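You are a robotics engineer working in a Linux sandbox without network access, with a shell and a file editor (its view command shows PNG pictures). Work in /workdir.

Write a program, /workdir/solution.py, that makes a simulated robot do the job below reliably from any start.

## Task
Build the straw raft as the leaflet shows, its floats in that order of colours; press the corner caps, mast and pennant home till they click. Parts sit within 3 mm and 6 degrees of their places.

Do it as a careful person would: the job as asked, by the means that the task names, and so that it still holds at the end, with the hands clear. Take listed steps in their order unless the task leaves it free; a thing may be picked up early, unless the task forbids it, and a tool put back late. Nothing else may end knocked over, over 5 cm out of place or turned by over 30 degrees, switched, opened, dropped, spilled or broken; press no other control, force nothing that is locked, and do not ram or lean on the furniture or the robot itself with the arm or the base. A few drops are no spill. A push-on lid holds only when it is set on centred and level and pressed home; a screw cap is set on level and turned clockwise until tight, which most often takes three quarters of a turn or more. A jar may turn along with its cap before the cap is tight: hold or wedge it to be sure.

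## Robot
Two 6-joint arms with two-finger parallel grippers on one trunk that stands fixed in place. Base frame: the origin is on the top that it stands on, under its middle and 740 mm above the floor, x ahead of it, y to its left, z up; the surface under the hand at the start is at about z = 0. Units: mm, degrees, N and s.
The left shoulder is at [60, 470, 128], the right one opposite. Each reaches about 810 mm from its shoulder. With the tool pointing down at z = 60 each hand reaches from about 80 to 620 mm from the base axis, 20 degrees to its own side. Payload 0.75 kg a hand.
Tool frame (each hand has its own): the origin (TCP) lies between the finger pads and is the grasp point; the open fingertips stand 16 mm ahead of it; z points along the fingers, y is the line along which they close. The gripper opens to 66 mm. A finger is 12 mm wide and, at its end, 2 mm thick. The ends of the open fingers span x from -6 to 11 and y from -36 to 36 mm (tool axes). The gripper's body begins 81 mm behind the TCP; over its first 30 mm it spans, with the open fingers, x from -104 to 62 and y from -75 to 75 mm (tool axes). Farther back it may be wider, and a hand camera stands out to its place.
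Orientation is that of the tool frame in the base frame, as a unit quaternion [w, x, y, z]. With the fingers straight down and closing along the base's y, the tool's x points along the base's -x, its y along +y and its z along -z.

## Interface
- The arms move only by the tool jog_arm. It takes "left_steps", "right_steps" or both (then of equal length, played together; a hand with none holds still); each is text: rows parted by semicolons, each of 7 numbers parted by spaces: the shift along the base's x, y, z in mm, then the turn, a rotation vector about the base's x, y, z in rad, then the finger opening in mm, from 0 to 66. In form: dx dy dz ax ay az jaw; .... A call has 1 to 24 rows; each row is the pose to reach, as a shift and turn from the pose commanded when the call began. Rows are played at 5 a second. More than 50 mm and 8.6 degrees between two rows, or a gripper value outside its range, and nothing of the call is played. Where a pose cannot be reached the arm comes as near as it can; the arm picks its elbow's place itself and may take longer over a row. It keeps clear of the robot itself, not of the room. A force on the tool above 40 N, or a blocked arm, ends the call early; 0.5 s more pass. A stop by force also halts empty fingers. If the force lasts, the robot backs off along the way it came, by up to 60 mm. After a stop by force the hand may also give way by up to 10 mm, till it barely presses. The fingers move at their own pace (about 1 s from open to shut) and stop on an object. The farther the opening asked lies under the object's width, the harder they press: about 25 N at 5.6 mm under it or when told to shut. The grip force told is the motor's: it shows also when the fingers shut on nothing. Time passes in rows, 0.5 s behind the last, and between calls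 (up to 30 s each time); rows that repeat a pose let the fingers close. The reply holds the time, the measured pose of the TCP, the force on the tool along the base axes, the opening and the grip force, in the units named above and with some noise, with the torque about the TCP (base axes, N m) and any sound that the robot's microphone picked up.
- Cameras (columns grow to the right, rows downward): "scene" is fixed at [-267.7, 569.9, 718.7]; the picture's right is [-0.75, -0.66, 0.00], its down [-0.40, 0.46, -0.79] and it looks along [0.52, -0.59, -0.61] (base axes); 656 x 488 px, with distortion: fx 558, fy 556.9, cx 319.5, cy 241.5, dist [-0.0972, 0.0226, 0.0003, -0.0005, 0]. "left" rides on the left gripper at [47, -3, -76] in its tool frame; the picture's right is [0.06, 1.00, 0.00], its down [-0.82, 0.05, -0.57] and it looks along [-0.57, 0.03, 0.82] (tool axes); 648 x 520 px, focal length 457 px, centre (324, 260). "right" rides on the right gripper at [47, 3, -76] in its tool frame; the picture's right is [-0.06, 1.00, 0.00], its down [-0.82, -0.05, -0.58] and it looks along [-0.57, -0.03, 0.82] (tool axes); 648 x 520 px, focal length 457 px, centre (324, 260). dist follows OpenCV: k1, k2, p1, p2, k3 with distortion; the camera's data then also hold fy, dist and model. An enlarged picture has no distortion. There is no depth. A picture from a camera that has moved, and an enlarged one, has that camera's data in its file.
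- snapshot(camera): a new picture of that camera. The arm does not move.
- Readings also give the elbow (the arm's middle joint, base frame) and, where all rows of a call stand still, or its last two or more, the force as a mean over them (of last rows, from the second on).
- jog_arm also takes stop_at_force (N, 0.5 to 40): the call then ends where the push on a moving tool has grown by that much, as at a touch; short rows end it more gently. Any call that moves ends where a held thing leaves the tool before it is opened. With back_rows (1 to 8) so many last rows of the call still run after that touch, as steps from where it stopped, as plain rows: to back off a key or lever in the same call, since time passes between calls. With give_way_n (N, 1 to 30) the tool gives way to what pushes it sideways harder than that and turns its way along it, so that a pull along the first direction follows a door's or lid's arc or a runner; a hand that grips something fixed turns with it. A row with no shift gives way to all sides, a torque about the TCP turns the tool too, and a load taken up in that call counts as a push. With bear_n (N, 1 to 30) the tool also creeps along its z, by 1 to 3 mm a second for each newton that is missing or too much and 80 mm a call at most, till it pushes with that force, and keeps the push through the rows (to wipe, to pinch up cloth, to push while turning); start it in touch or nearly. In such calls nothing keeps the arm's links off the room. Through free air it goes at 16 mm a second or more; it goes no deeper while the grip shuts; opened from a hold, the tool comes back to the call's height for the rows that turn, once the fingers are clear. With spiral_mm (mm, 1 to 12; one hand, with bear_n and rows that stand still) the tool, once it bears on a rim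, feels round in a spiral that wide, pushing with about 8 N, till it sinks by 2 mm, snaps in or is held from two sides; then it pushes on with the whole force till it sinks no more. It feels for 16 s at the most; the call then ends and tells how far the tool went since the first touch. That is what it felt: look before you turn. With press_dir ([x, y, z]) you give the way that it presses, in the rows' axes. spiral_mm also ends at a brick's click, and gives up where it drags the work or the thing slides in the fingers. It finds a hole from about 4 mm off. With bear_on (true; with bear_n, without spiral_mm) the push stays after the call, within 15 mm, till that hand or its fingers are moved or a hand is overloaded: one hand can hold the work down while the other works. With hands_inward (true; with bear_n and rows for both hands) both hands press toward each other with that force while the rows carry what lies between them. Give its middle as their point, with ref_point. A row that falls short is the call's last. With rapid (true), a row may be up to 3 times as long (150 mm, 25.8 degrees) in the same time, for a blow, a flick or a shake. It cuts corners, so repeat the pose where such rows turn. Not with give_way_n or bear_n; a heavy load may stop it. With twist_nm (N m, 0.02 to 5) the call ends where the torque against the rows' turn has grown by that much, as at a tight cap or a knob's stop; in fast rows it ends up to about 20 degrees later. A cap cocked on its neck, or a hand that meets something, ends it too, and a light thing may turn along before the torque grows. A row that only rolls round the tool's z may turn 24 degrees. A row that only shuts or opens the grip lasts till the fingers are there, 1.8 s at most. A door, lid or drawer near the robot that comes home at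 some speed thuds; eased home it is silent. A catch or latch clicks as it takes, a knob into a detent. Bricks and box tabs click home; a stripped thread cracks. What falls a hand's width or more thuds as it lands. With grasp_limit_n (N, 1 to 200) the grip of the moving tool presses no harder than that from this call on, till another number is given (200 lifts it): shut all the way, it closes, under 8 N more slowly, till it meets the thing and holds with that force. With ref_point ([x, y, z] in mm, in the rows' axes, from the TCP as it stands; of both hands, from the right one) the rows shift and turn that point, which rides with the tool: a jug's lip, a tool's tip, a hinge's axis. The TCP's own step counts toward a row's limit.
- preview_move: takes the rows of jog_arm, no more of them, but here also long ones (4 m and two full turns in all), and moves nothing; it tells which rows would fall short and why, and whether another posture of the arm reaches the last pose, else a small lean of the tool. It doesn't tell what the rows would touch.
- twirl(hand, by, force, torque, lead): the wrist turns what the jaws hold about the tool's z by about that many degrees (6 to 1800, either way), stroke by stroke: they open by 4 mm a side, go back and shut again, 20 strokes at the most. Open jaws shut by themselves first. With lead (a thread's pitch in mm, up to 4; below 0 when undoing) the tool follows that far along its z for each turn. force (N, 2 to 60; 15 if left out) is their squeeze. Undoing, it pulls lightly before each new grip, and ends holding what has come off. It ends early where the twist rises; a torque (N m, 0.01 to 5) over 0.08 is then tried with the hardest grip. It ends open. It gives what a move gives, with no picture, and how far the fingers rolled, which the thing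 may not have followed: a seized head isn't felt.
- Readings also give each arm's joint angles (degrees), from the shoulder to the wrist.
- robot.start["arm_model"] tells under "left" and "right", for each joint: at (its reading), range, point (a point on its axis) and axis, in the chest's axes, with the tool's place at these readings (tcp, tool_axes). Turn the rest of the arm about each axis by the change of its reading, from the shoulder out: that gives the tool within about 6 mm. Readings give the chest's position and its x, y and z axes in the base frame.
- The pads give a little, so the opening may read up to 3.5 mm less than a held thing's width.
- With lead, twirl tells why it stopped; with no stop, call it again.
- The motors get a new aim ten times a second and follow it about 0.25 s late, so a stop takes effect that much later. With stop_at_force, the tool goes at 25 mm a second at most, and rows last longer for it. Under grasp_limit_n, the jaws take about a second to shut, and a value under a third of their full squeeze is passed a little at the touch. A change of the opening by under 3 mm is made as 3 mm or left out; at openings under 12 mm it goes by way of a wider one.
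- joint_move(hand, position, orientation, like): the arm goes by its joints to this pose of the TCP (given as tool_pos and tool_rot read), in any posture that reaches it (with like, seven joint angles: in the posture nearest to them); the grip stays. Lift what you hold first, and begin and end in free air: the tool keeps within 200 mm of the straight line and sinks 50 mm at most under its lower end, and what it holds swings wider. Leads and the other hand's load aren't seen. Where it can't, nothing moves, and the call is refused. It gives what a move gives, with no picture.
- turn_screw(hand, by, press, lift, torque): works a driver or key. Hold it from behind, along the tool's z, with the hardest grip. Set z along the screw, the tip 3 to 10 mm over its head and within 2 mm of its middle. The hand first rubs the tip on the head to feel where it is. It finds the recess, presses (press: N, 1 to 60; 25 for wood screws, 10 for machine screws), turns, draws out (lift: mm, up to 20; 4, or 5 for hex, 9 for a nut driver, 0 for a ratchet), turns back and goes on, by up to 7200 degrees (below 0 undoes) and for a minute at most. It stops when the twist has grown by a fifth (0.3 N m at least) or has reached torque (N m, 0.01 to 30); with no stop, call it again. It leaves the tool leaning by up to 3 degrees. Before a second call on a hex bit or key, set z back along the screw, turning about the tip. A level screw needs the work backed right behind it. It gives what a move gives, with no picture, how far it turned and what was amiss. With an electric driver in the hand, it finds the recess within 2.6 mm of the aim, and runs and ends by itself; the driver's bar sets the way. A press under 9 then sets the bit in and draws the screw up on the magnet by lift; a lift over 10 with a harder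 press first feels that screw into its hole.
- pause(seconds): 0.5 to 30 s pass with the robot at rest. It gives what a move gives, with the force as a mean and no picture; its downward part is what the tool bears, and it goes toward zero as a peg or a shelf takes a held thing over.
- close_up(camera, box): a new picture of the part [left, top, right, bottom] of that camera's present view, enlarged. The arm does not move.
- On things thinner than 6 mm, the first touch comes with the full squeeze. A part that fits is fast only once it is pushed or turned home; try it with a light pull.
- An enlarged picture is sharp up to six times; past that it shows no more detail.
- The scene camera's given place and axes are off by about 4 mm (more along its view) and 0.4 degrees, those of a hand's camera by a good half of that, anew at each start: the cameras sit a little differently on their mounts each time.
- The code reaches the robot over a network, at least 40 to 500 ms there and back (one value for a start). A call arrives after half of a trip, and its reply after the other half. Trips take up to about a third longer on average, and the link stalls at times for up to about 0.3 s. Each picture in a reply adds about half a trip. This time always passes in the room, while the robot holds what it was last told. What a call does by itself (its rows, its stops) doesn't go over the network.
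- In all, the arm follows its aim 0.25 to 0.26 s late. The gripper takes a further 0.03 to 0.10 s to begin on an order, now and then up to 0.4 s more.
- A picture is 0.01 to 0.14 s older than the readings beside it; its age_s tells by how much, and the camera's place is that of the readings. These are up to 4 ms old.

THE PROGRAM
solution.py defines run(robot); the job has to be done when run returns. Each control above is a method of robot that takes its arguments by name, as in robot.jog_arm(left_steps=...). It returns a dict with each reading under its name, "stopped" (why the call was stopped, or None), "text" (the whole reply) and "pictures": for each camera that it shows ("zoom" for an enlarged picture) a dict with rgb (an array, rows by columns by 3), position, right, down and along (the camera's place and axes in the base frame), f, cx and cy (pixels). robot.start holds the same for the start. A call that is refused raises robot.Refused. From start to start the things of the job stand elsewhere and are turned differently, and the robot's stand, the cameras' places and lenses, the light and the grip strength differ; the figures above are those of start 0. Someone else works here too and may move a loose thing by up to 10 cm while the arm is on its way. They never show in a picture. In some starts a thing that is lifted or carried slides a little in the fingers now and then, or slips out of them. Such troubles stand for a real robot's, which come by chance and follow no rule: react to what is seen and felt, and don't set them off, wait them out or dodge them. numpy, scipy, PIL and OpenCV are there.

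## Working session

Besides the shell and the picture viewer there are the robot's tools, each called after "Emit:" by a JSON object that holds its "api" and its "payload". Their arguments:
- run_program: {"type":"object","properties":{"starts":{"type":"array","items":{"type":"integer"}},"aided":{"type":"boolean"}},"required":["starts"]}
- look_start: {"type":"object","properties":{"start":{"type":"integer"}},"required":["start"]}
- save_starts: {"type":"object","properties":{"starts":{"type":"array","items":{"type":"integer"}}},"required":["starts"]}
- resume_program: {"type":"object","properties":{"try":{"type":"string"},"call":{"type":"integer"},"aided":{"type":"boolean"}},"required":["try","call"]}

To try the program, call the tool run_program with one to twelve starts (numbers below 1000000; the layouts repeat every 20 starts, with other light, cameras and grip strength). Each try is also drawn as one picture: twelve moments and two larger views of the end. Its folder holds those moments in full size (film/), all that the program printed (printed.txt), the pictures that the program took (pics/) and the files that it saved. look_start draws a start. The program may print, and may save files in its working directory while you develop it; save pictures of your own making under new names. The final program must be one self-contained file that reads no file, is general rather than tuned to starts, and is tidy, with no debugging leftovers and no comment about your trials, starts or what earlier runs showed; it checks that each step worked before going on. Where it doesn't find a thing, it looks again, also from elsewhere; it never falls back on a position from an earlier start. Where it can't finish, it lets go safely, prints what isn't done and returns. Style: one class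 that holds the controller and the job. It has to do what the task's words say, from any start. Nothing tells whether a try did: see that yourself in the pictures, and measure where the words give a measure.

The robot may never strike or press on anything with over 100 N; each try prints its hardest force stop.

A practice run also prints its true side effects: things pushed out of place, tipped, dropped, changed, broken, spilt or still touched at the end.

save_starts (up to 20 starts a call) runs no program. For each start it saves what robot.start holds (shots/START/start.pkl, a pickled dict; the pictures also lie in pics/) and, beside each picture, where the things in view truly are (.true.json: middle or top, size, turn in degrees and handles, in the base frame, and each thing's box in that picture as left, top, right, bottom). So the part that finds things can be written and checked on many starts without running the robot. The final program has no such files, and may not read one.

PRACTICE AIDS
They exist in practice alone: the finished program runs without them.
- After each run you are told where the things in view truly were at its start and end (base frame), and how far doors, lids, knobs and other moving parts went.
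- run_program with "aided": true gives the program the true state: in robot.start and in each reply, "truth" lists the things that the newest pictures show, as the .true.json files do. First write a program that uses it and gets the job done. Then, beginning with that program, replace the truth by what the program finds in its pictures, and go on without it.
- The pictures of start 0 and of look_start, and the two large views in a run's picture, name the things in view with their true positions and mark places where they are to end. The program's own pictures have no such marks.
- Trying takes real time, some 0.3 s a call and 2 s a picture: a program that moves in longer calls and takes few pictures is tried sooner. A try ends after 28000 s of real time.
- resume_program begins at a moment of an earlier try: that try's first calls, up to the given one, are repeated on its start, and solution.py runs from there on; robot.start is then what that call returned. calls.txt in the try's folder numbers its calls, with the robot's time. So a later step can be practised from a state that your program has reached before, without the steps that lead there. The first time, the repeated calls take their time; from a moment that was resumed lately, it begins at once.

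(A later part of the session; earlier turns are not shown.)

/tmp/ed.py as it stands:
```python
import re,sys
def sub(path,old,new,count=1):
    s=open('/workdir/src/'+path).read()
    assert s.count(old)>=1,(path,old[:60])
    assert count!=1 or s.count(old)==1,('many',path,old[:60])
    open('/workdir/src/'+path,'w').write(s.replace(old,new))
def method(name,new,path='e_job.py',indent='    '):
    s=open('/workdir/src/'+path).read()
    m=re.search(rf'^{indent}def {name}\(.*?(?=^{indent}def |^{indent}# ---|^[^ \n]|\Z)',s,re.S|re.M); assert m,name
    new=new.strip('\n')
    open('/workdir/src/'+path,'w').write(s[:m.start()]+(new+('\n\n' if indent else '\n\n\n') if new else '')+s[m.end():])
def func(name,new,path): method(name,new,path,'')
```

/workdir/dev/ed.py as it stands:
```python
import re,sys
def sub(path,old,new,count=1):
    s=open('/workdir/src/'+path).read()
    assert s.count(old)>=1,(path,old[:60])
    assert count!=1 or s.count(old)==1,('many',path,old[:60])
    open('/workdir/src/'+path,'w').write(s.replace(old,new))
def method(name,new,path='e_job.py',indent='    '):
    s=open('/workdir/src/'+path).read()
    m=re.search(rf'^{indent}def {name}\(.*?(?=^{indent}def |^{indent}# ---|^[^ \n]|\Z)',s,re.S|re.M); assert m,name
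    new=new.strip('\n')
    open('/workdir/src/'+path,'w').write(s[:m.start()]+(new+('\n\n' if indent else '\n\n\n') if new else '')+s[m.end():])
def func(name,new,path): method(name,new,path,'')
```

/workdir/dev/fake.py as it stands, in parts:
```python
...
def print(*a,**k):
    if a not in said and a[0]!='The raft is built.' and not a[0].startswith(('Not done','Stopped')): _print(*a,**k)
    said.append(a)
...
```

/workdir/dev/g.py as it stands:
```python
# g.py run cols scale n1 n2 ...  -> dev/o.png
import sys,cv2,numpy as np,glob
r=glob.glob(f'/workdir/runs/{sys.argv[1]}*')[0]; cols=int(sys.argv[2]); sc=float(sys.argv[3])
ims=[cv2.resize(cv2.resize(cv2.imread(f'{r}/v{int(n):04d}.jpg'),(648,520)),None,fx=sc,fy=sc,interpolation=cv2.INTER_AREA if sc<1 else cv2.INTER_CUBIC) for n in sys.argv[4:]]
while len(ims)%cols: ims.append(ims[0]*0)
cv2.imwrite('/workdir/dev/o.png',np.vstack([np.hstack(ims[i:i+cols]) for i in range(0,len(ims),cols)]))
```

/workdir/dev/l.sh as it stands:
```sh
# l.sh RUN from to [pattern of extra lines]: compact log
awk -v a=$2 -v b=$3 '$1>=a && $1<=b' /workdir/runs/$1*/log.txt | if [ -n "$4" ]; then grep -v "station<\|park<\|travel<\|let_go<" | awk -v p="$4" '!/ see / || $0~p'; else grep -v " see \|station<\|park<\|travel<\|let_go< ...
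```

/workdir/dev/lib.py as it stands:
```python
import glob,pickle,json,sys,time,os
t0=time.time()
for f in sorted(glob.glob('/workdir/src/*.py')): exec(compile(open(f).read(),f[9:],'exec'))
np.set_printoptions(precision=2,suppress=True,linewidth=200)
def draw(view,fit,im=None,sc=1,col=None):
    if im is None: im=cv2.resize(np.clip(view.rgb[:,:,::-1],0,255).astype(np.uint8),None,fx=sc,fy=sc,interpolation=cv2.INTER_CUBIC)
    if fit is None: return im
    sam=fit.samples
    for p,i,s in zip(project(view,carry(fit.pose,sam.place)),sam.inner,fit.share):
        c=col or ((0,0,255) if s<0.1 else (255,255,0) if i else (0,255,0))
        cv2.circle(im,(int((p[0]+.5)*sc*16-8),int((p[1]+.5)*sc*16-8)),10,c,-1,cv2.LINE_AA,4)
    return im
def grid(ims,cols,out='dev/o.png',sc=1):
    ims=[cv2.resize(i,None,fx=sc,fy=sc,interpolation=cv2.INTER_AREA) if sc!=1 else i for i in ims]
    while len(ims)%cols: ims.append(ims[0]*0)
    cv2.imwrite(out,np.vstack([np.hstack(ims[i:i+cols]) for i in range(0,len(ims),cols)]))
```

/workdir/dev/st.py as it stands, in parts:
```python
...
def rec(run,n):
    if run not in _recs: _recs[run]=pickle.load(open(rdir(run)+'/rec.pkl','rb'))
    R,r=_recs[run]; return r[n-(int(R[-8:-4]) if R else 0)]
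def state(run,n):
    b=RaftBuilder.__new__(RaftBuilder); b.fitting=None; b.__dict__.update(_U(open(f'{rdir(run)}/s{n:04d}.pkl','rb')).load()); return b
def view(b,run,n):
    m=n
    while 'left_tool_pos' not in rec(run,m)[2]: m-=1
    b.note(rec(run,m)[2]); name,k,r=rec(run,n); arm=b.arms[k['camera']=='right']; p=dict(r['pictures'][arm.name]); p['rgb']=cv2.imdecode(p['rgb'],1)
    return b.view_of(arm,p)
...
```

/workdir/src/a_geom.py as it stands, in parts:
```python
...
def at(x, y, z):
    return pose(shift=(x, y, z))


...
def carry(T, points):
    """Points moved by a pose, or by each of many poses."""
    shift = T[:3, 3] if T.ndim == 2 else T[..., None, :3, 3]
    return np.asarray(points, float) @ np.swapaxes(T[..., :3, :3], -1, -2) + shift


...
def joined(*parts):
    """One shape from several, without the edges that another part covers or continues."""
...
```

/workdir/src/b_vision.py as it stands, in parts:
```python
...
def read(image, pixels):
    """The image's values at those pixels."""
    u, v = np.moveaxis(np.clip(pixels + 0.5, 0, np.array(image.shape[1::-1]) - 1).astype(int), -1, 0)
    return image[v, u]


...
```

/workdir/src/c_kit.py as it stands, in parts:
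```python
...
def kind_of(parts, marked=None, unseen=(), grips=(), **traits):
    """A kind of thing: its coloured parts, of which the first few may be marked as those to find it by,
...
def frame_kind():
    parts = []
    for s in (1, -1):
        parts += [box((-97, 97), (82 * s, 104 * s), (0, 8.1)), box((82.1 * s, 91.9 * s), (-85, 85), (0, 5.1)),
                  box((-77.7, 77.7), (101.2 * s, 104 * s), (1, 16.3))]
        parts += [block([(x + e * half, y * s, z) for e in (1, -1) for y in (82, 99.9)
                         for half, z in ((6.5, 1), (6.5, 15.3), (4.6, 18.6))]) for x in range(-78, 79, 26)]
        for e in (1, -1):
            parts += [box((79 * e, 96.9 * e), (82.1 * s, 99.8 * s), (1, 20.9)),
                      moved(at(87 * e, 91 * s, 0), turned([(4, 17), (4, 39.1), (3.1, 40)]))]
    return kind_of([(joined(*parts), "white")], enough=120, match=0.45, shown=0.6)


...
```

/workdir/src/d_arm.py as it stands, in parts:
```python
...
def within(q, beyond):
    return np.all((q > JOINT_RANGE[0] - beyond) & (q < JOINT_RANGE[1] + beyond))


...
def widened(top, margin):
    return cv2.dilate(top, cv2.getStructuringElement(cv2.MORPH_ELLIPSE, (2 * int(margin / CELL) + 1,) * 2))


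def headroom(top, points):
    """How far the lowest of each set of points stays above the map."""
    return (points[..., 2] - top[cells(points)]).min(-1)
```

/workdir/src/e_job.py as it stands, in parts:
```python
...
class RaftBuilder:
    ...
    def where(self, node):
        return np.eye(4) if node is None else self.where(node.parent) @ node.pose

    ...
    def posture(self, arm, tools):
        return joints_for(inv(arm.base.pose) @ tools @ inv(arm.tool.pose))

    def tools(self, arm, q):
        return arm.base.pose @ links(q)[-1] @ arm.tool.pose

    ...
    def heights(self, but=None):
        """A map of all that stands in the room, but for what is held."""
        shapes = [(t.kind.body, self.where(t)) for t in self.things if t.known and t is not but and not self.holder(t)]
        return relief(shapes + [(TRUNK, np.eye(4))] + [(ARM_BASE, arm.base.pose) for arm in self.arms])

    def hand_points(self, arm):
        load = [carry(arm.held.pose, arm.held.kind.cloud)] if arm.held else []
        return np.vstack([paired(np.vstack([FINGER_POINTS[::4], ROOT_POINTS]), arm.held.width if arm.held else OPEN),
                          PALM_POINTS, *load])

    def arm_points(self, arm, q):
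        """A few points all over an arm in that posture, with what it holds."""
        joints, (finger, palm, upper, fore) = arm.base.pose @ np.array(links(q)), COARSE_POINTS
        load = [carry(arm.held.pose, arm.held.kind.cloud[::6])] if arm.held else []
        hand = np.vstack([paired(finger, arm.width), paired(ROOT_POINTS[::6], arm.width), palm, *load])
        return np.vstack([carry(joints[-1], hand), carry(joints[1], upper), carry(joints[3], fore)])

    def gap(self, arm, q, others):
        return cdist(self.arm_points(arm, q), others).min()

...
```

```bash
cd /workdir && W=190 bash dev/l.sh 025_start69 470 660 "cap" | grep -v "ease\|misfit" | head -90; grep -n "FOUND cap" runs/025_start69/log.txt | cut -c1-150
```

```text
473 grasp<459 right bar k0 tcp[ 283 -142 30] lean4 w16.8 f[ 0 -1 6]
503 insert<474 right bar tcp[379 -79 102] lean0 w65.8 f[-4 -4 -2]
503 ADVANCE cap
515 SAID Trying again: no grip takes the cap to its place.
515 ADVANCE cap
529 MISS r529 yellow float n92 m0.30
529 MISS r529 red float n91 m0.30
529 see r529 cap n22 m1.00 d[ 0. -0. 0.][-0. -0. 0.] sd0.3>[0.2 0.3 0.3][0.3 0.3 0. ]
529 see r529 cap n44 m1.00 d[-0. 0.1 0. ][ 0. -0. 0.] sd0.3>[0.3 0.2 0.2][0.5 0.5 0. ]
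532 MISS l532 yellow float n95 m0.30
532 MISS l532 blue float n90 m0.44
532 MISS l532 blue float n91 m0.30
532 MISS l532 yellow float n93 m0.30
532 MISS l532 red float n94 m0.30
532 see l532 cap n89 m1.00 d[ 0.4 -0.1 0.3][ 0. -0.1 -0. ] sd0.3>[0.1 0.2 0.2][0.3 0.3 0. ]
532 see l532 cap n89 m1.00 d[-0.1 0.2 0.1][0.1 0.2 0. ] sd0.3>[0.2 0.1 0.2][0.5 0.5 0. ]
533 see l533 cap n85 m1.00 d[-0.3 -0.1 0.1][ 0.2 -0.1 -0. ] sd3.6>[1.3 0.2 0.8][0.6 0.7 0. ]
533 ends cap 0.63+0.00 0.39-0.20
533 FOUND cap [ 143.4 -136.2 8.6] x[-0. 1. 0.] z[ 0. -0. 1.]
535 see l535 cap n94 m0.92 d[-0.1 -0.1 -0.3][ 0. -0.2 -0. ] sd0.9>[0.2 0.2 0.6][0.4 0.4 0. ]
535 ends cap 0.44+0.00 0.26-0.20
546 grasp<533 left cap k0 tcp[210 51 24] lean9 w14.8 f[-3 10 2]
550 see r550 cap n25 m1.00 d[-0.1 0.1 -0.8][0.7 1.3 0. ] sd1.3>[0.3 0.7 0.2][1.4 1.2 0. ]
551 see l551 cap n59 m0.87 d[-0.3 0.2 0. ][0.5 0.3 0. ] sd0.6>[0.1 0.1 0.3][0.3 0.3 0. ]
557 see r557 cap n25 m1.00 d[ 0. -0. 0.2][-0. 0. 0.] sd0.6>[0.2 0.4 0.2][0.7 0.7 0. ]
574 !! heard: snap
578 press 65.4F4 65.0F13 65.0F15 64.9F18 63.7F20 63.7F15 63.8F10 63.8F6 63.8F2
582 see r582 cap n74 m1.00 d[0.5 0.1 0.3][-1.5 -0.1 0. ] sd1.3>[0.4 1.1 0.4][1. 0.9 0. ]
583 see l583 cap n93 m0.74 d[-0.2 -0.2 -0.1][ 0.1 -0.3 -0. ] sd1.1>[0.1 0.1 0.3][0.4 0.6 0. ]
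583 insert<547 left cap tcp[460 99 114] lean8 w66.0 f[ 5 -5 -4]
583 ADVANCE cap
587 see r587 cap n89 m1.00 d[-0.1 -0.2 -0.1][-0.1 0. -0. ] sd0.3>[0.2 0.1 0.2][0.4 0.5 0. ]
587 see r587 cap n92 m1.00 d[ 0.7 -0.2 0.4][-0. -0.2 0. ] sd1.3>[0.1 0.1 0.3][0.5 0.6 0. ]
588 see r588 cap n92 m0.85 d[-0.1 -0.1 -0.3][-0. 0.6 -0. ] sd0.8>[0.2 0.1 0.7][0.5 0.4 0. ]
588 ends cap 0.53+0.00 0.28-0.20
592 SAID Trying again: no grip takes the cap to its place.
592 ADVANCE cap
600 MISS r600 red float n92 m0.30
600 see r600 cap n81 m0.92 d[-0.1 -0.2 0.5][-0.1 -0.1 0. ] sd0.5>[0.3 0.4 0.3][0.9 0.8 0. ]
600 see r600 cap n14 m1.00 d[ 0. -0. 0.2][-0.1 -0. -0. ] sd0.7>[0.3 0.2 0.6][0.5 0.4 0. ]
603 MISS l603 red float n92 m0.37
603 MISS l603 yellow float n94 m0.30
603 MISS l603 blue float n93 m0.30
603 see l603 cap n87 m0.72 d[0.3 0.4 0.1][0. 0.2 0. ] sd0.4>[0.2 0.2 0.2][0.8 0.8 0. ]
603 see l603 cap n93 m1.00 d[-0.2 0.1 0.2][-0. 0. 0.] sd0.2>[0.2 0.1 0.2][0.4 0.4 0. ]
605 see r605 cap n88 m1.00 d[-0. -0. -0.][ 0.1 -0. 0. ] sd0.2>[0.2 0.1 0.2][0.4 0.4 0. ]
605 see r605 cap n93 m1.00 d[ 0.2 0. -0.1][ 0. -0.2 -0. ] sd0.6>[0.2 0.1 0.6][0.4 0.4 0. ]
609 see r609 cap n107 m0.98 d[-0.1 1.2 1.3][16.3 -2.4 0. ] sd3.6>[0.8 0.8 0.5][0.8 0.6 0. ]
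609 ends cap 0.47+0.20 0.35+0.00
609 FOUND cap [506.1 -10.6 8.1] x[ 0. 0. -1.] z[ 1. -0. 0.]
611 MISS r611 cap n71 m0.00
611 grasp<609 right cap k0 -> ERR the cap is no longer where it was tcp[468 -9 55] lean20 w65.8 f[-14 -16 -1]
611 SAID Trying again: the cap is no longer where it was.
611 ADVANCE cap
613 MISS l613 frame n337 m0.26
613 MISS l613 board n40 m0.00
613 MISS l613 yellow float n59 m0.30
613 see l613 cap n94 m0.94 d[-0.3 0. 0.1][-0.3 0.2 -0. ] sd0.3>[0.1 0.2 0.3][0.6 0.5 0. ]
614 see l614 cap n72 m0.95 d[-0.1 -2.3 0.1][ 2.4 -2. -0. ] sd3.6>[0.8 0.8 0.1][0.5 0.4 0. ]
614 ends cap 0.60+0.00 0.41+0.00
614 FOUND cap [505.8 -9.6 8.1] x[ 0. -0. -1.] z[ 1. -0. 0.]
617 see r617 cap n50 m0.87 d[ 0. -0. 0.][-0. -0.1 0. ] sd0.2>[0.1 0.1 0.2][0.5 0.5 0. ]
617 see r617 cap n90 m0.98 d[ 0.4 -0.8 0.2][-0.2 -0.1 0. ] sd0.8>[0.2 0.1 0.1][0.4 0.4 0. ]
618 see r618 cap n105 m0.80 d[-0.2 -0.2 0.2][-0.5 -0.8 -0. ] sd0.7>[0.5 0.3 0.4][0.5 0.4 0. ]
618 ends cap 0.43+0.20 0.29+0.00
620 MISS r620 cap n71 m0.00
620 grasp<618 right cap k0 -> ERR the cap is no longer where it was tcp[471 -12 59] lean21 w65.8 f[-10 -13 0]
620 SAID Trying again: the cap is no longer where it was.
620 ADVANCE cap
624 see r624 cap n93 m0.86 d[-0. -0.1 1.7][ 6.1 -2.8 0. ] sd3.6>[0.8 0.1 0.6][0.4 0.5 0. ]
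624 ends cap 0.48+0.20 0.45+0.00
624 FOUND cap [506.3 -10.1 8. ] x[ 0. 0. -1.] z[ 1. -0. 0.]
626 see r626 cap n87 m0.79 d[-0. 0. -0.][-0. -0. 0.] sd0.2>[0.1 0.1 0.1][0.5 0.5 0. ]
626 see r626 cap n94 m0.89 d[0.3 0. 0.2][ 0. -0. -0.] sd0.8>[0.4 0.2 0.2][0.4 0.5 0. ]
628 see r628 cap n88 m0.75 d[-0. 0. -0.][-0. -0.1 0. ] sd0.2>[0.1 0.1 0.1][0.5 0.5 0. ]
628 see r628 cap n90 m1.00 d[ 0.1 -0. 0.1][ 0. -0. 0.] sd0.3>[0.3 0.2 0.2][0.4 0.5 0. ]
630 MISS r630 cap n61 m0.00
630 grasp<628 right cap k0 -> ERR the cap is no longer where it was tcp[475 -10 63] lean20 w65.8 f[-14 -19 -2]
630 SAID Trying again: the cap is no longer where it was.
630 ADVANCE cap
632 see l632 cap n93 m0.62 d[ 0. 0.1 -0. ][-0.2 -0.1 -0. ] sd0.2>[0.1 0.1 0.2][0.5 0.4 0. ]
634 MISS l634 cap n95 m0.23
637 see r637 cap n47 m1.00 d[ 0. 0. -0.][ 0. -0. 0.] sd0.2>[0.1 0.1 0.1][0.4 0.4 0. ]
638 see r638 cap n104 m0.72 d[-0.1 1. 0.6][13.1 -2.8 0. ] sd3.6>[0.8 0.4 0.6][0.5 0.5 0. ]
638 ends cap 0.40+0.20 0.31+0.00
638 FOUND cap [506.3 -10.7 8.1] x[ 0. 0. -1.] z[ 1. -0. 0.]
641 MISS r641 cap n71 m0.45
641 grasp<638 right cap k0 -> ERR the cap is no longer where it was tcp[473 -12 60] lean20 w65.8 f[-13 -19 -2]
641 SAID Trying again: the cap is no longer where it was.
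641 ADVANCE cap
14:  4     6  FOUND cap [207.6  51.1   8.3] x[-1.  -0.3  0. ] z[ 0. -0.  1.]
17:  5     6  FOUND cap [227.4 114.6  15.7] x[0.1 1.  0. ] z[ 0. -0.  1.]
62: 16    35  FOUND cap [492.4 -16.9  17.2] x[ 0.8 -0.2 -0.6] z[ 0.6 -0.   0.8]
79: 19    44  FOUND cap [ 294.2 1411.5    8. ] x[-0. -0. -1.] z[ 1.  0. -0.]
82: 20    44  FOUND cap [ 201.2 1447.4    8.2] x[ 0.5 -0.9 -0. ] z[-0.  0. -1.]
459:533   580 FOUND cap [ 143.4 -136.2    8.6] x[-0.  1.  0.] z[ 0. -0.  1.]
594:609   684 FOUND cap [506.1 -10.6   8.1] x[ 0.  0. -1.] z[ 1. -0.  0.]
614:614   698 FOUND cap [505.8  -9.6   8.1] x[ 0. -0. -1.] z[ 1. -0.  0.]
645:624   726 FOUND cap [506.3 -10.1   8. ] x[ 0.  0. -1.] z[ 1. -0.  0.]
708:638   758 FOUND cap [506.3 -10.7   8.1] x[ 0.  0. -1.] z[ 1. -0.  0.]
727:645   778 FOUND cap [506.4 -11.    8.1] x[ 0.  0. -1.] z[ 1. -0.  0.]
```

```bash
cd /workdir && python3 - <<'E'
exec(open('dev/ed.py').read())
sub('c_kit.py','kind_of([(joined(*parts), "white")], enough=120, match=0.45, shown=0.6)','kind_of([(joined(*parts), "white")], turns=(0, 90), enough=120, match=0.45, shown=0.6)')
E
python3 dev/g.py 025_start69 3 0.66 16 19 608 611 613 641; ls runs/025_start69 | grep -v "^v\|^s0"; cat runs/025_start69/printed.txt | cut -c1-900; grep "leaflet" runs/025_start69/log.txt | cut -c1-160 | head -30
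```

```text
calls.txt
film
film.png
log.txt
pics
printed.txt
rec.pkl
solution.py
515 no grip takes the cap to its place. | 592 no grip takes the cap to its place. | 611 the cap is no longer where it was. | 620 the cap is no longer where it was. | 630 the cap is no longer where it was. | 641 the cap is no longer where it was. | 650 the right arm has no free way. | 651 the right arm has no free way. | 652 the right arm has no free way. | 653 the right arm has no free way. | 654 the right arm has no free way. | 655 the right arm has no free way. | 656 the right arm has no free way. | 657 the right arm has no free way. | 658 the right arm has no free way. | 659 the right arm has no free way. | 660 the right arm has no free way. | 661 the right arm has no free way. | 662 the right arm has no free way. | 663 the right arm has no free way. | 663 Stopped: the cap would not go in. | 664 Not cleared away: the right arm cannot get out of the way. | 664 Not done: cap, cap, cap, 
  3     6    see l3 leaflet n69 m1.00 d[-0.8  8.4 -0.9][-0.   0.6 -0.4] sd20.3>[5.3 2.9 1.7][0.2 1.  0.8]
  8    17    see l8 leaflet n45 m1.00 d[-2.7 -2.1  0.1][-0.   0.1 -0. ] sd5.3>[2.9 2.3 1.6][0.1 0.9 0.4]
 12    25    see l12 leaflet n74 m1.00 d[-2.9  6.8  4.8][ 0.  -0.9  0. ] sd2.9>[2.5 1.2 1. ][0.1 0.7 0.3]
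```

View /workdir/dev/o.png

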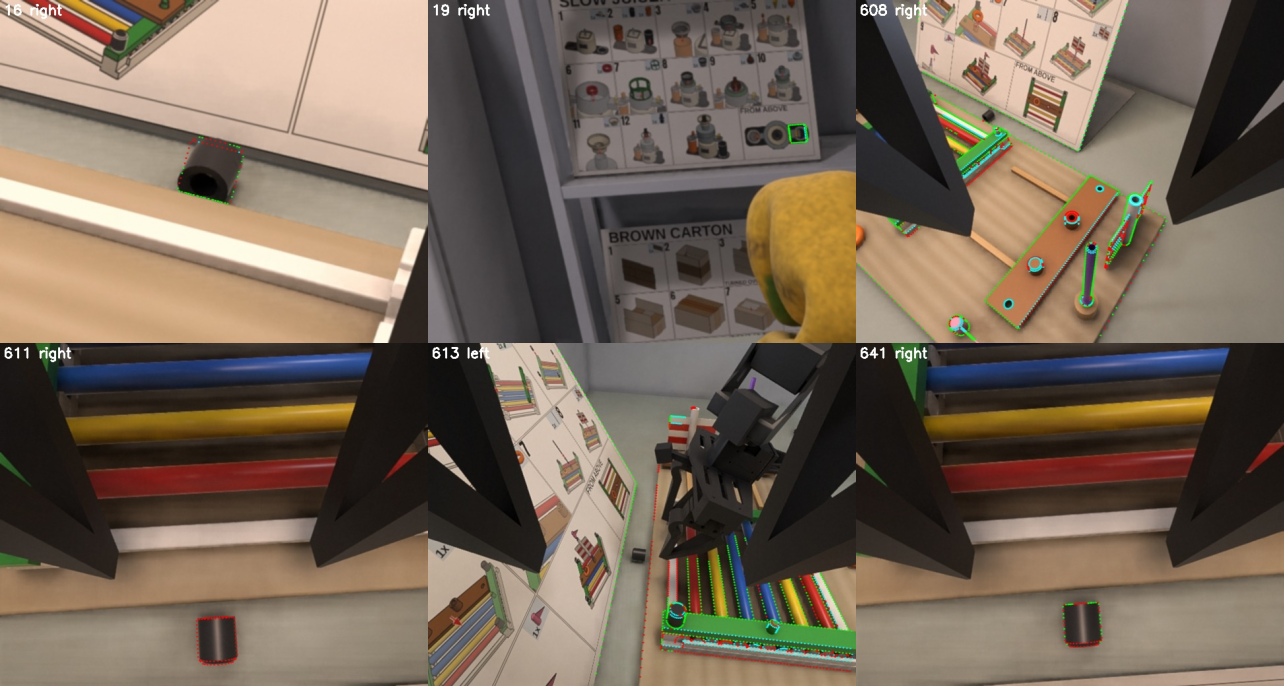

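```bash
cd /workdir && W=190 bash dev/l.sh 025_start69 641 653 "cap" | head -30; ls runs/025_start69/s06*; cat > dev/t30.py <<'E'
exec(open('/workdir/dev/st.py').read())
run='025_start69'
b=state(run,592)
for n in (600,608,611,641):
    v=view(b,run,n); print(n,v.wood, np.percentile(v.rgb.max(-1),[10,50,90]))
b=state(run,651); arm=b.arms[1]; print(arm.q,b.where(arm.tool)[:3], b.arms[0].q)
for margin in (14,8,2):
    top=widened(b.heights(),margin); hand=b.hand_points(arm); tool=b.where(arm.tool)
    for rise in (0,15,30,50,80,120,170,230):
        q=b.posture(arm,at(0,0,rise)@tool); print(margin,rise,q.round(),within(q,6),headroom(top,carry(b.tools(arm,q),hand)).round(), b.gap(arm,q,b.arm_points(b.arms[0],b.arms[0].q)).round())
    break
E
python3 dev/t30.py
```

```text
641 MISS r641 cap n71 m0.45
641 grasp<638 right cap k0 -> ERR the cap is no longer where it was tcp[473 -12 60] lean20 w65.8 f[-13 -19 -2]
641 SAID Trying again: the cap is no longer where it was.
641 ADVANCE cap
643 !! right hand out of reach, approached as far as the arm can: row 5 (row 5: the arm is stretched; short by 4.0 mm and 4.0 degrees)
644 see r644 cap n95 m0.77 d[ 0. -0.1 -0. ][-0. -0. -0.] sd0.2>[0.1 0.1 0.2][0.4 0.4 0. ]
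645 see r645 cap n109 m0.91 d[-0.1 0.5 0.8][ 3.8 -2.5 -0. ] sd3.6>[0.8 0.2 0.3][0.6 0.5 0. ]
645 ends cap 0.45+0.20 0.24+0.00
645 FOUND cap [506.4 -11. 8.1] x[ 0. 0. -1.] z[ 1. -0. 0.]
648 MISS l648 red float n99 m0.30
648 MISS l648 blue float n76 m0.30
648 MISS l648 yellow float n96 m0.49
648 see l648 cap n94 m0.74 d[-0. -0.1 -0. ][ 0. -0.1 -0. ] sd0.2>[0.1 0.1 0.2][0.4 0.4 0. ]
648 see l648 cap n105 m1.00 d[0.3 0.1 0.1][0.1 0. 0. ] sd0.8>[0.2 0.2 0.1][0.5 0.5 0. ]
649 see l649 cap n104 m0.80 d[ 0. 0.1 -0.1][ 0. -0.4 -0. ] sd0.8>[0.5 0.5 0.2][0.4 0.5 0. ]
649 ends cap 0.45+0.00 0.26+0.00
650 grasp<649 right cap k0 -> ERR the right arm has no free way tcp[362 -61 350] lean23 w65.8 f[-2 -3 -1]
650 SAID Trying again: the right arm has no free way.
650 ADVANCE cap
651 grasp<650 right cap k0 -> ERR the right arm has no free way tcp[362 -61 350] lean23 w65.8 f[-1 -2 1]
651 SAID Trying again: the right arm has no free way.
651 ADVANCE cap
652 grasp<651 right cap k0 -> ERR the right arm has no free way tcp[362 -61 350] lean23 w65.8 f[-1 -2 0]
652 SAID Trying again: the right arm has no free way.
652 ADVANCE cap
653 grasp<652 right cap k0 -> ERR the right arm has no free way tcp[362 -61 350] lean23 w65.8 f[-1 -2 1]
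653 SAID Trying again: the right arm has no free way.
653 ADVANCE cap
runs/025_start69/s0611.pkl
runs/025_start69/s0620.pkl
runs/025_start69/s0630.pkl
runs/025_start69/s0641.pkl
runs/025_start69/s0650.pkl
runs/025_start69/s0651.pkl
runs/025_start69/s0652.pkl
runs/025_start69/s0653.pkl
runs/025_start69/s0654.pkl
runs/025_start69/s0655.pkl
runs/025_start69/s0656.pkl
runs/025_start69/s0657.pkl
runs/025_start69/s0658.pkl
runs/025_start69/s0659.pkl
runs/025_start69/s0660.pkl
runs/025_start69/s0661.pkl
runs/025_start69/s0662.pkl
600 [191.38 153.85 117.65] [ 33.29 168.03 208.8 ]
608 [183.46 148.93 113.73] [ 31.   145.77 209.38]
611 [49.71 38.17 28.85] [ 27.5  102.98 160.92]
641 [73.77 45.21 32.81] [ 28.14 105.52 159.24]
[ 57.63  36.92  11.67 -17.27 114.65 -28.97] [[ -0.19  -0.91   0.38 361.99]
 [ -0.97   0.24   0.08 -61.11]
 [ -0.16  -0.35  -0.92 350.16]] [  4.34 -45.69 128.27 -27.51  85.73  63.3 ]
14 0 [ 58.  37.  12. -17. 115. -29.] False 285.0 294.0
14 15 [ 58.  36.  11. -17. 116. -29.] False 293.0 301.0
14 30 [ 58.  35.  11. -18. 117. -30.] False 301.0 307.0
14 50 [ 58.  34.  11. -18. 118. -30.] False 311.0 316.0
14 80 [ 58.  32.  11. -18. 120. -31.] False 324.0 329.0
14 120 [ 58.  30.  11. -18. 122. -32.] False 341.0 346.0
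14 170 [ 57.  27.  11. -19. 124. -33.] False 386.0 367.0
14 230 [ 57.  24.  11. -20. 127. -34.] False 404.0 390.0
```

```bash
cd /workdir && cat > dev/t30.py <<'E'
exec(open('/workdir/dev/st.py').read())
run='025_start69'
n,k,r=rec(run,643); print({a:b for a,b in r.items() if a not in ('pictures','text') and not a.startswith(('left','chest'))}); print(r['text'][:500]); print(k['right_steps'][:400])
b=state(run,503)
for n in range(300,650):
    if rec(run,n)[0]=='snapshot':
        v=view(b,run,n); print(n,v.arm.name[0],int(v.wood[0]),end=' | ')
E
python3 dev/t30.py; grep -c "out of reach" runs/02[2-5]*/log.txt | grep -v ":0"; grep -h "!!" runs/02[2-5]*/log.txt | grep -v "heard" | cut -c1-200 | head
```

```text
{'stopped': None, 't': 777.7, 'right_tool_pos': [368.4, -77.6, 349.5], 'right_tool_rot': [0.163, -0.602, 0.776, -0.09], 'right_force': [-2.4, -5.7, -1.8], 'right_torque': [0.18, -0.08, 0.15], 'right_gripper_width': 65.8, 'right_grip_force': 0.0, 'right_joint angles': [58.2, 35.2, 0.0, 14.0, -17.9, 115.4, -27.4], 'right_elbow': [177.1, -281.9, 338.9], 'right hand out of reach, approached as far as the arm can': 'row 5 (row 5: the arm is stretched; short by 4.0 mm and 4.0 degrees)', "right joints allow a turn about the tool's z of": [200.0, -140.0]}
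t: 777.7
left_tool_pos: [356.7, 120.7, 240.6]
left_tool_rot: [0.141, 0.356, 0.92, -0.085]
left_force: [3.3, -3.5, 0.0]
left_torque: [0.06, 0.01, 0.03]
left_gripper_width: 66.0
left_grip_force: 0.0
left_joint angles: [49.2, 6.6, 0.0, 81.4, 1.1, 73.0, 6.7]
left_elbow: [121.1, 399.0, 419.0]
right_tool_pos: [368.4, -77.6, 349.5]
right_tool_rot: [0.163, -0.602, 0.776, -0.09]
right_force: [-2.4, -5.7, -1.8]
right_torque: [0.18, -0.08, 0.15]
right_gripper_width: 65.8
right_grip_force: 0.0
right_joint a
-5.52386 -0.35282 2.64799 0.04774 0.02067 -0.11283 66.00000; -11.04973 -0.77981 5.29032 0.09440 0.04124 -0.22599 66.00000; -16.57618 -1.28146 7.92695 0.14000 0.06162 -0.33948 66.00000; -22.10176 -1.85822 10.55781 0.18453 0.08175 -0.45331 66.00000; -27.62501 -2.51054 13.18281 0.22801 0.10154 -0.56747 66.00000; -33.14447 -3.23882 15.80188 0.27044 0.12089 -0.68197 66.00000; -38.65866 -4.04344 18.4149
342 r 156 | 343 l 119 | 345 l 142 | 360 r 152 | 361 l 118 | 368 r 166 | 409 r 167 | 410 l 118 | 412 r 158 | 430 l 135 | 431 r 132 | 433 l 134 | 458 l 144 | 459 r 167 | 461 r 153 | 476 l 141 | 477 r 119 | 485 l 151 | 502 l 159 | 503 r 118 | 529 r 193 | 532 l 163 | 535 l 157 | 550 r 145 | 551 l 157 | 557 r 159 | 582 r 149 | 583 l 157 | 587 r 192 | 600 r 191 | 603 l 141 | 605 r 180 | 608 r 183 | 611 r 49 | 613 l 154 | 617 r 135 | 620 r 56 | 623 r 155 | 626 r 141 | 628 r 126 | 630 r 72 | 632 l 116 | 634 l 64 | 637 r 138 | 641 r 79 | 644 r 151 | 648 l 132 | runs/025_start62/log.txt:1
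runs/025_start69/log.txt:1
665   740     !! right hand out of reach, approached as far as the arm can: row 19 (row 19: joint 5 at its end (1 is at the shoulder); short by 6.0 mm and 4.0 degrees)
643   778    !! right hand out of reach, approached as far as the arm can: row 5 (row 5: the arm is stretched; short by 4.0 mm and 4.0 degrees)
```

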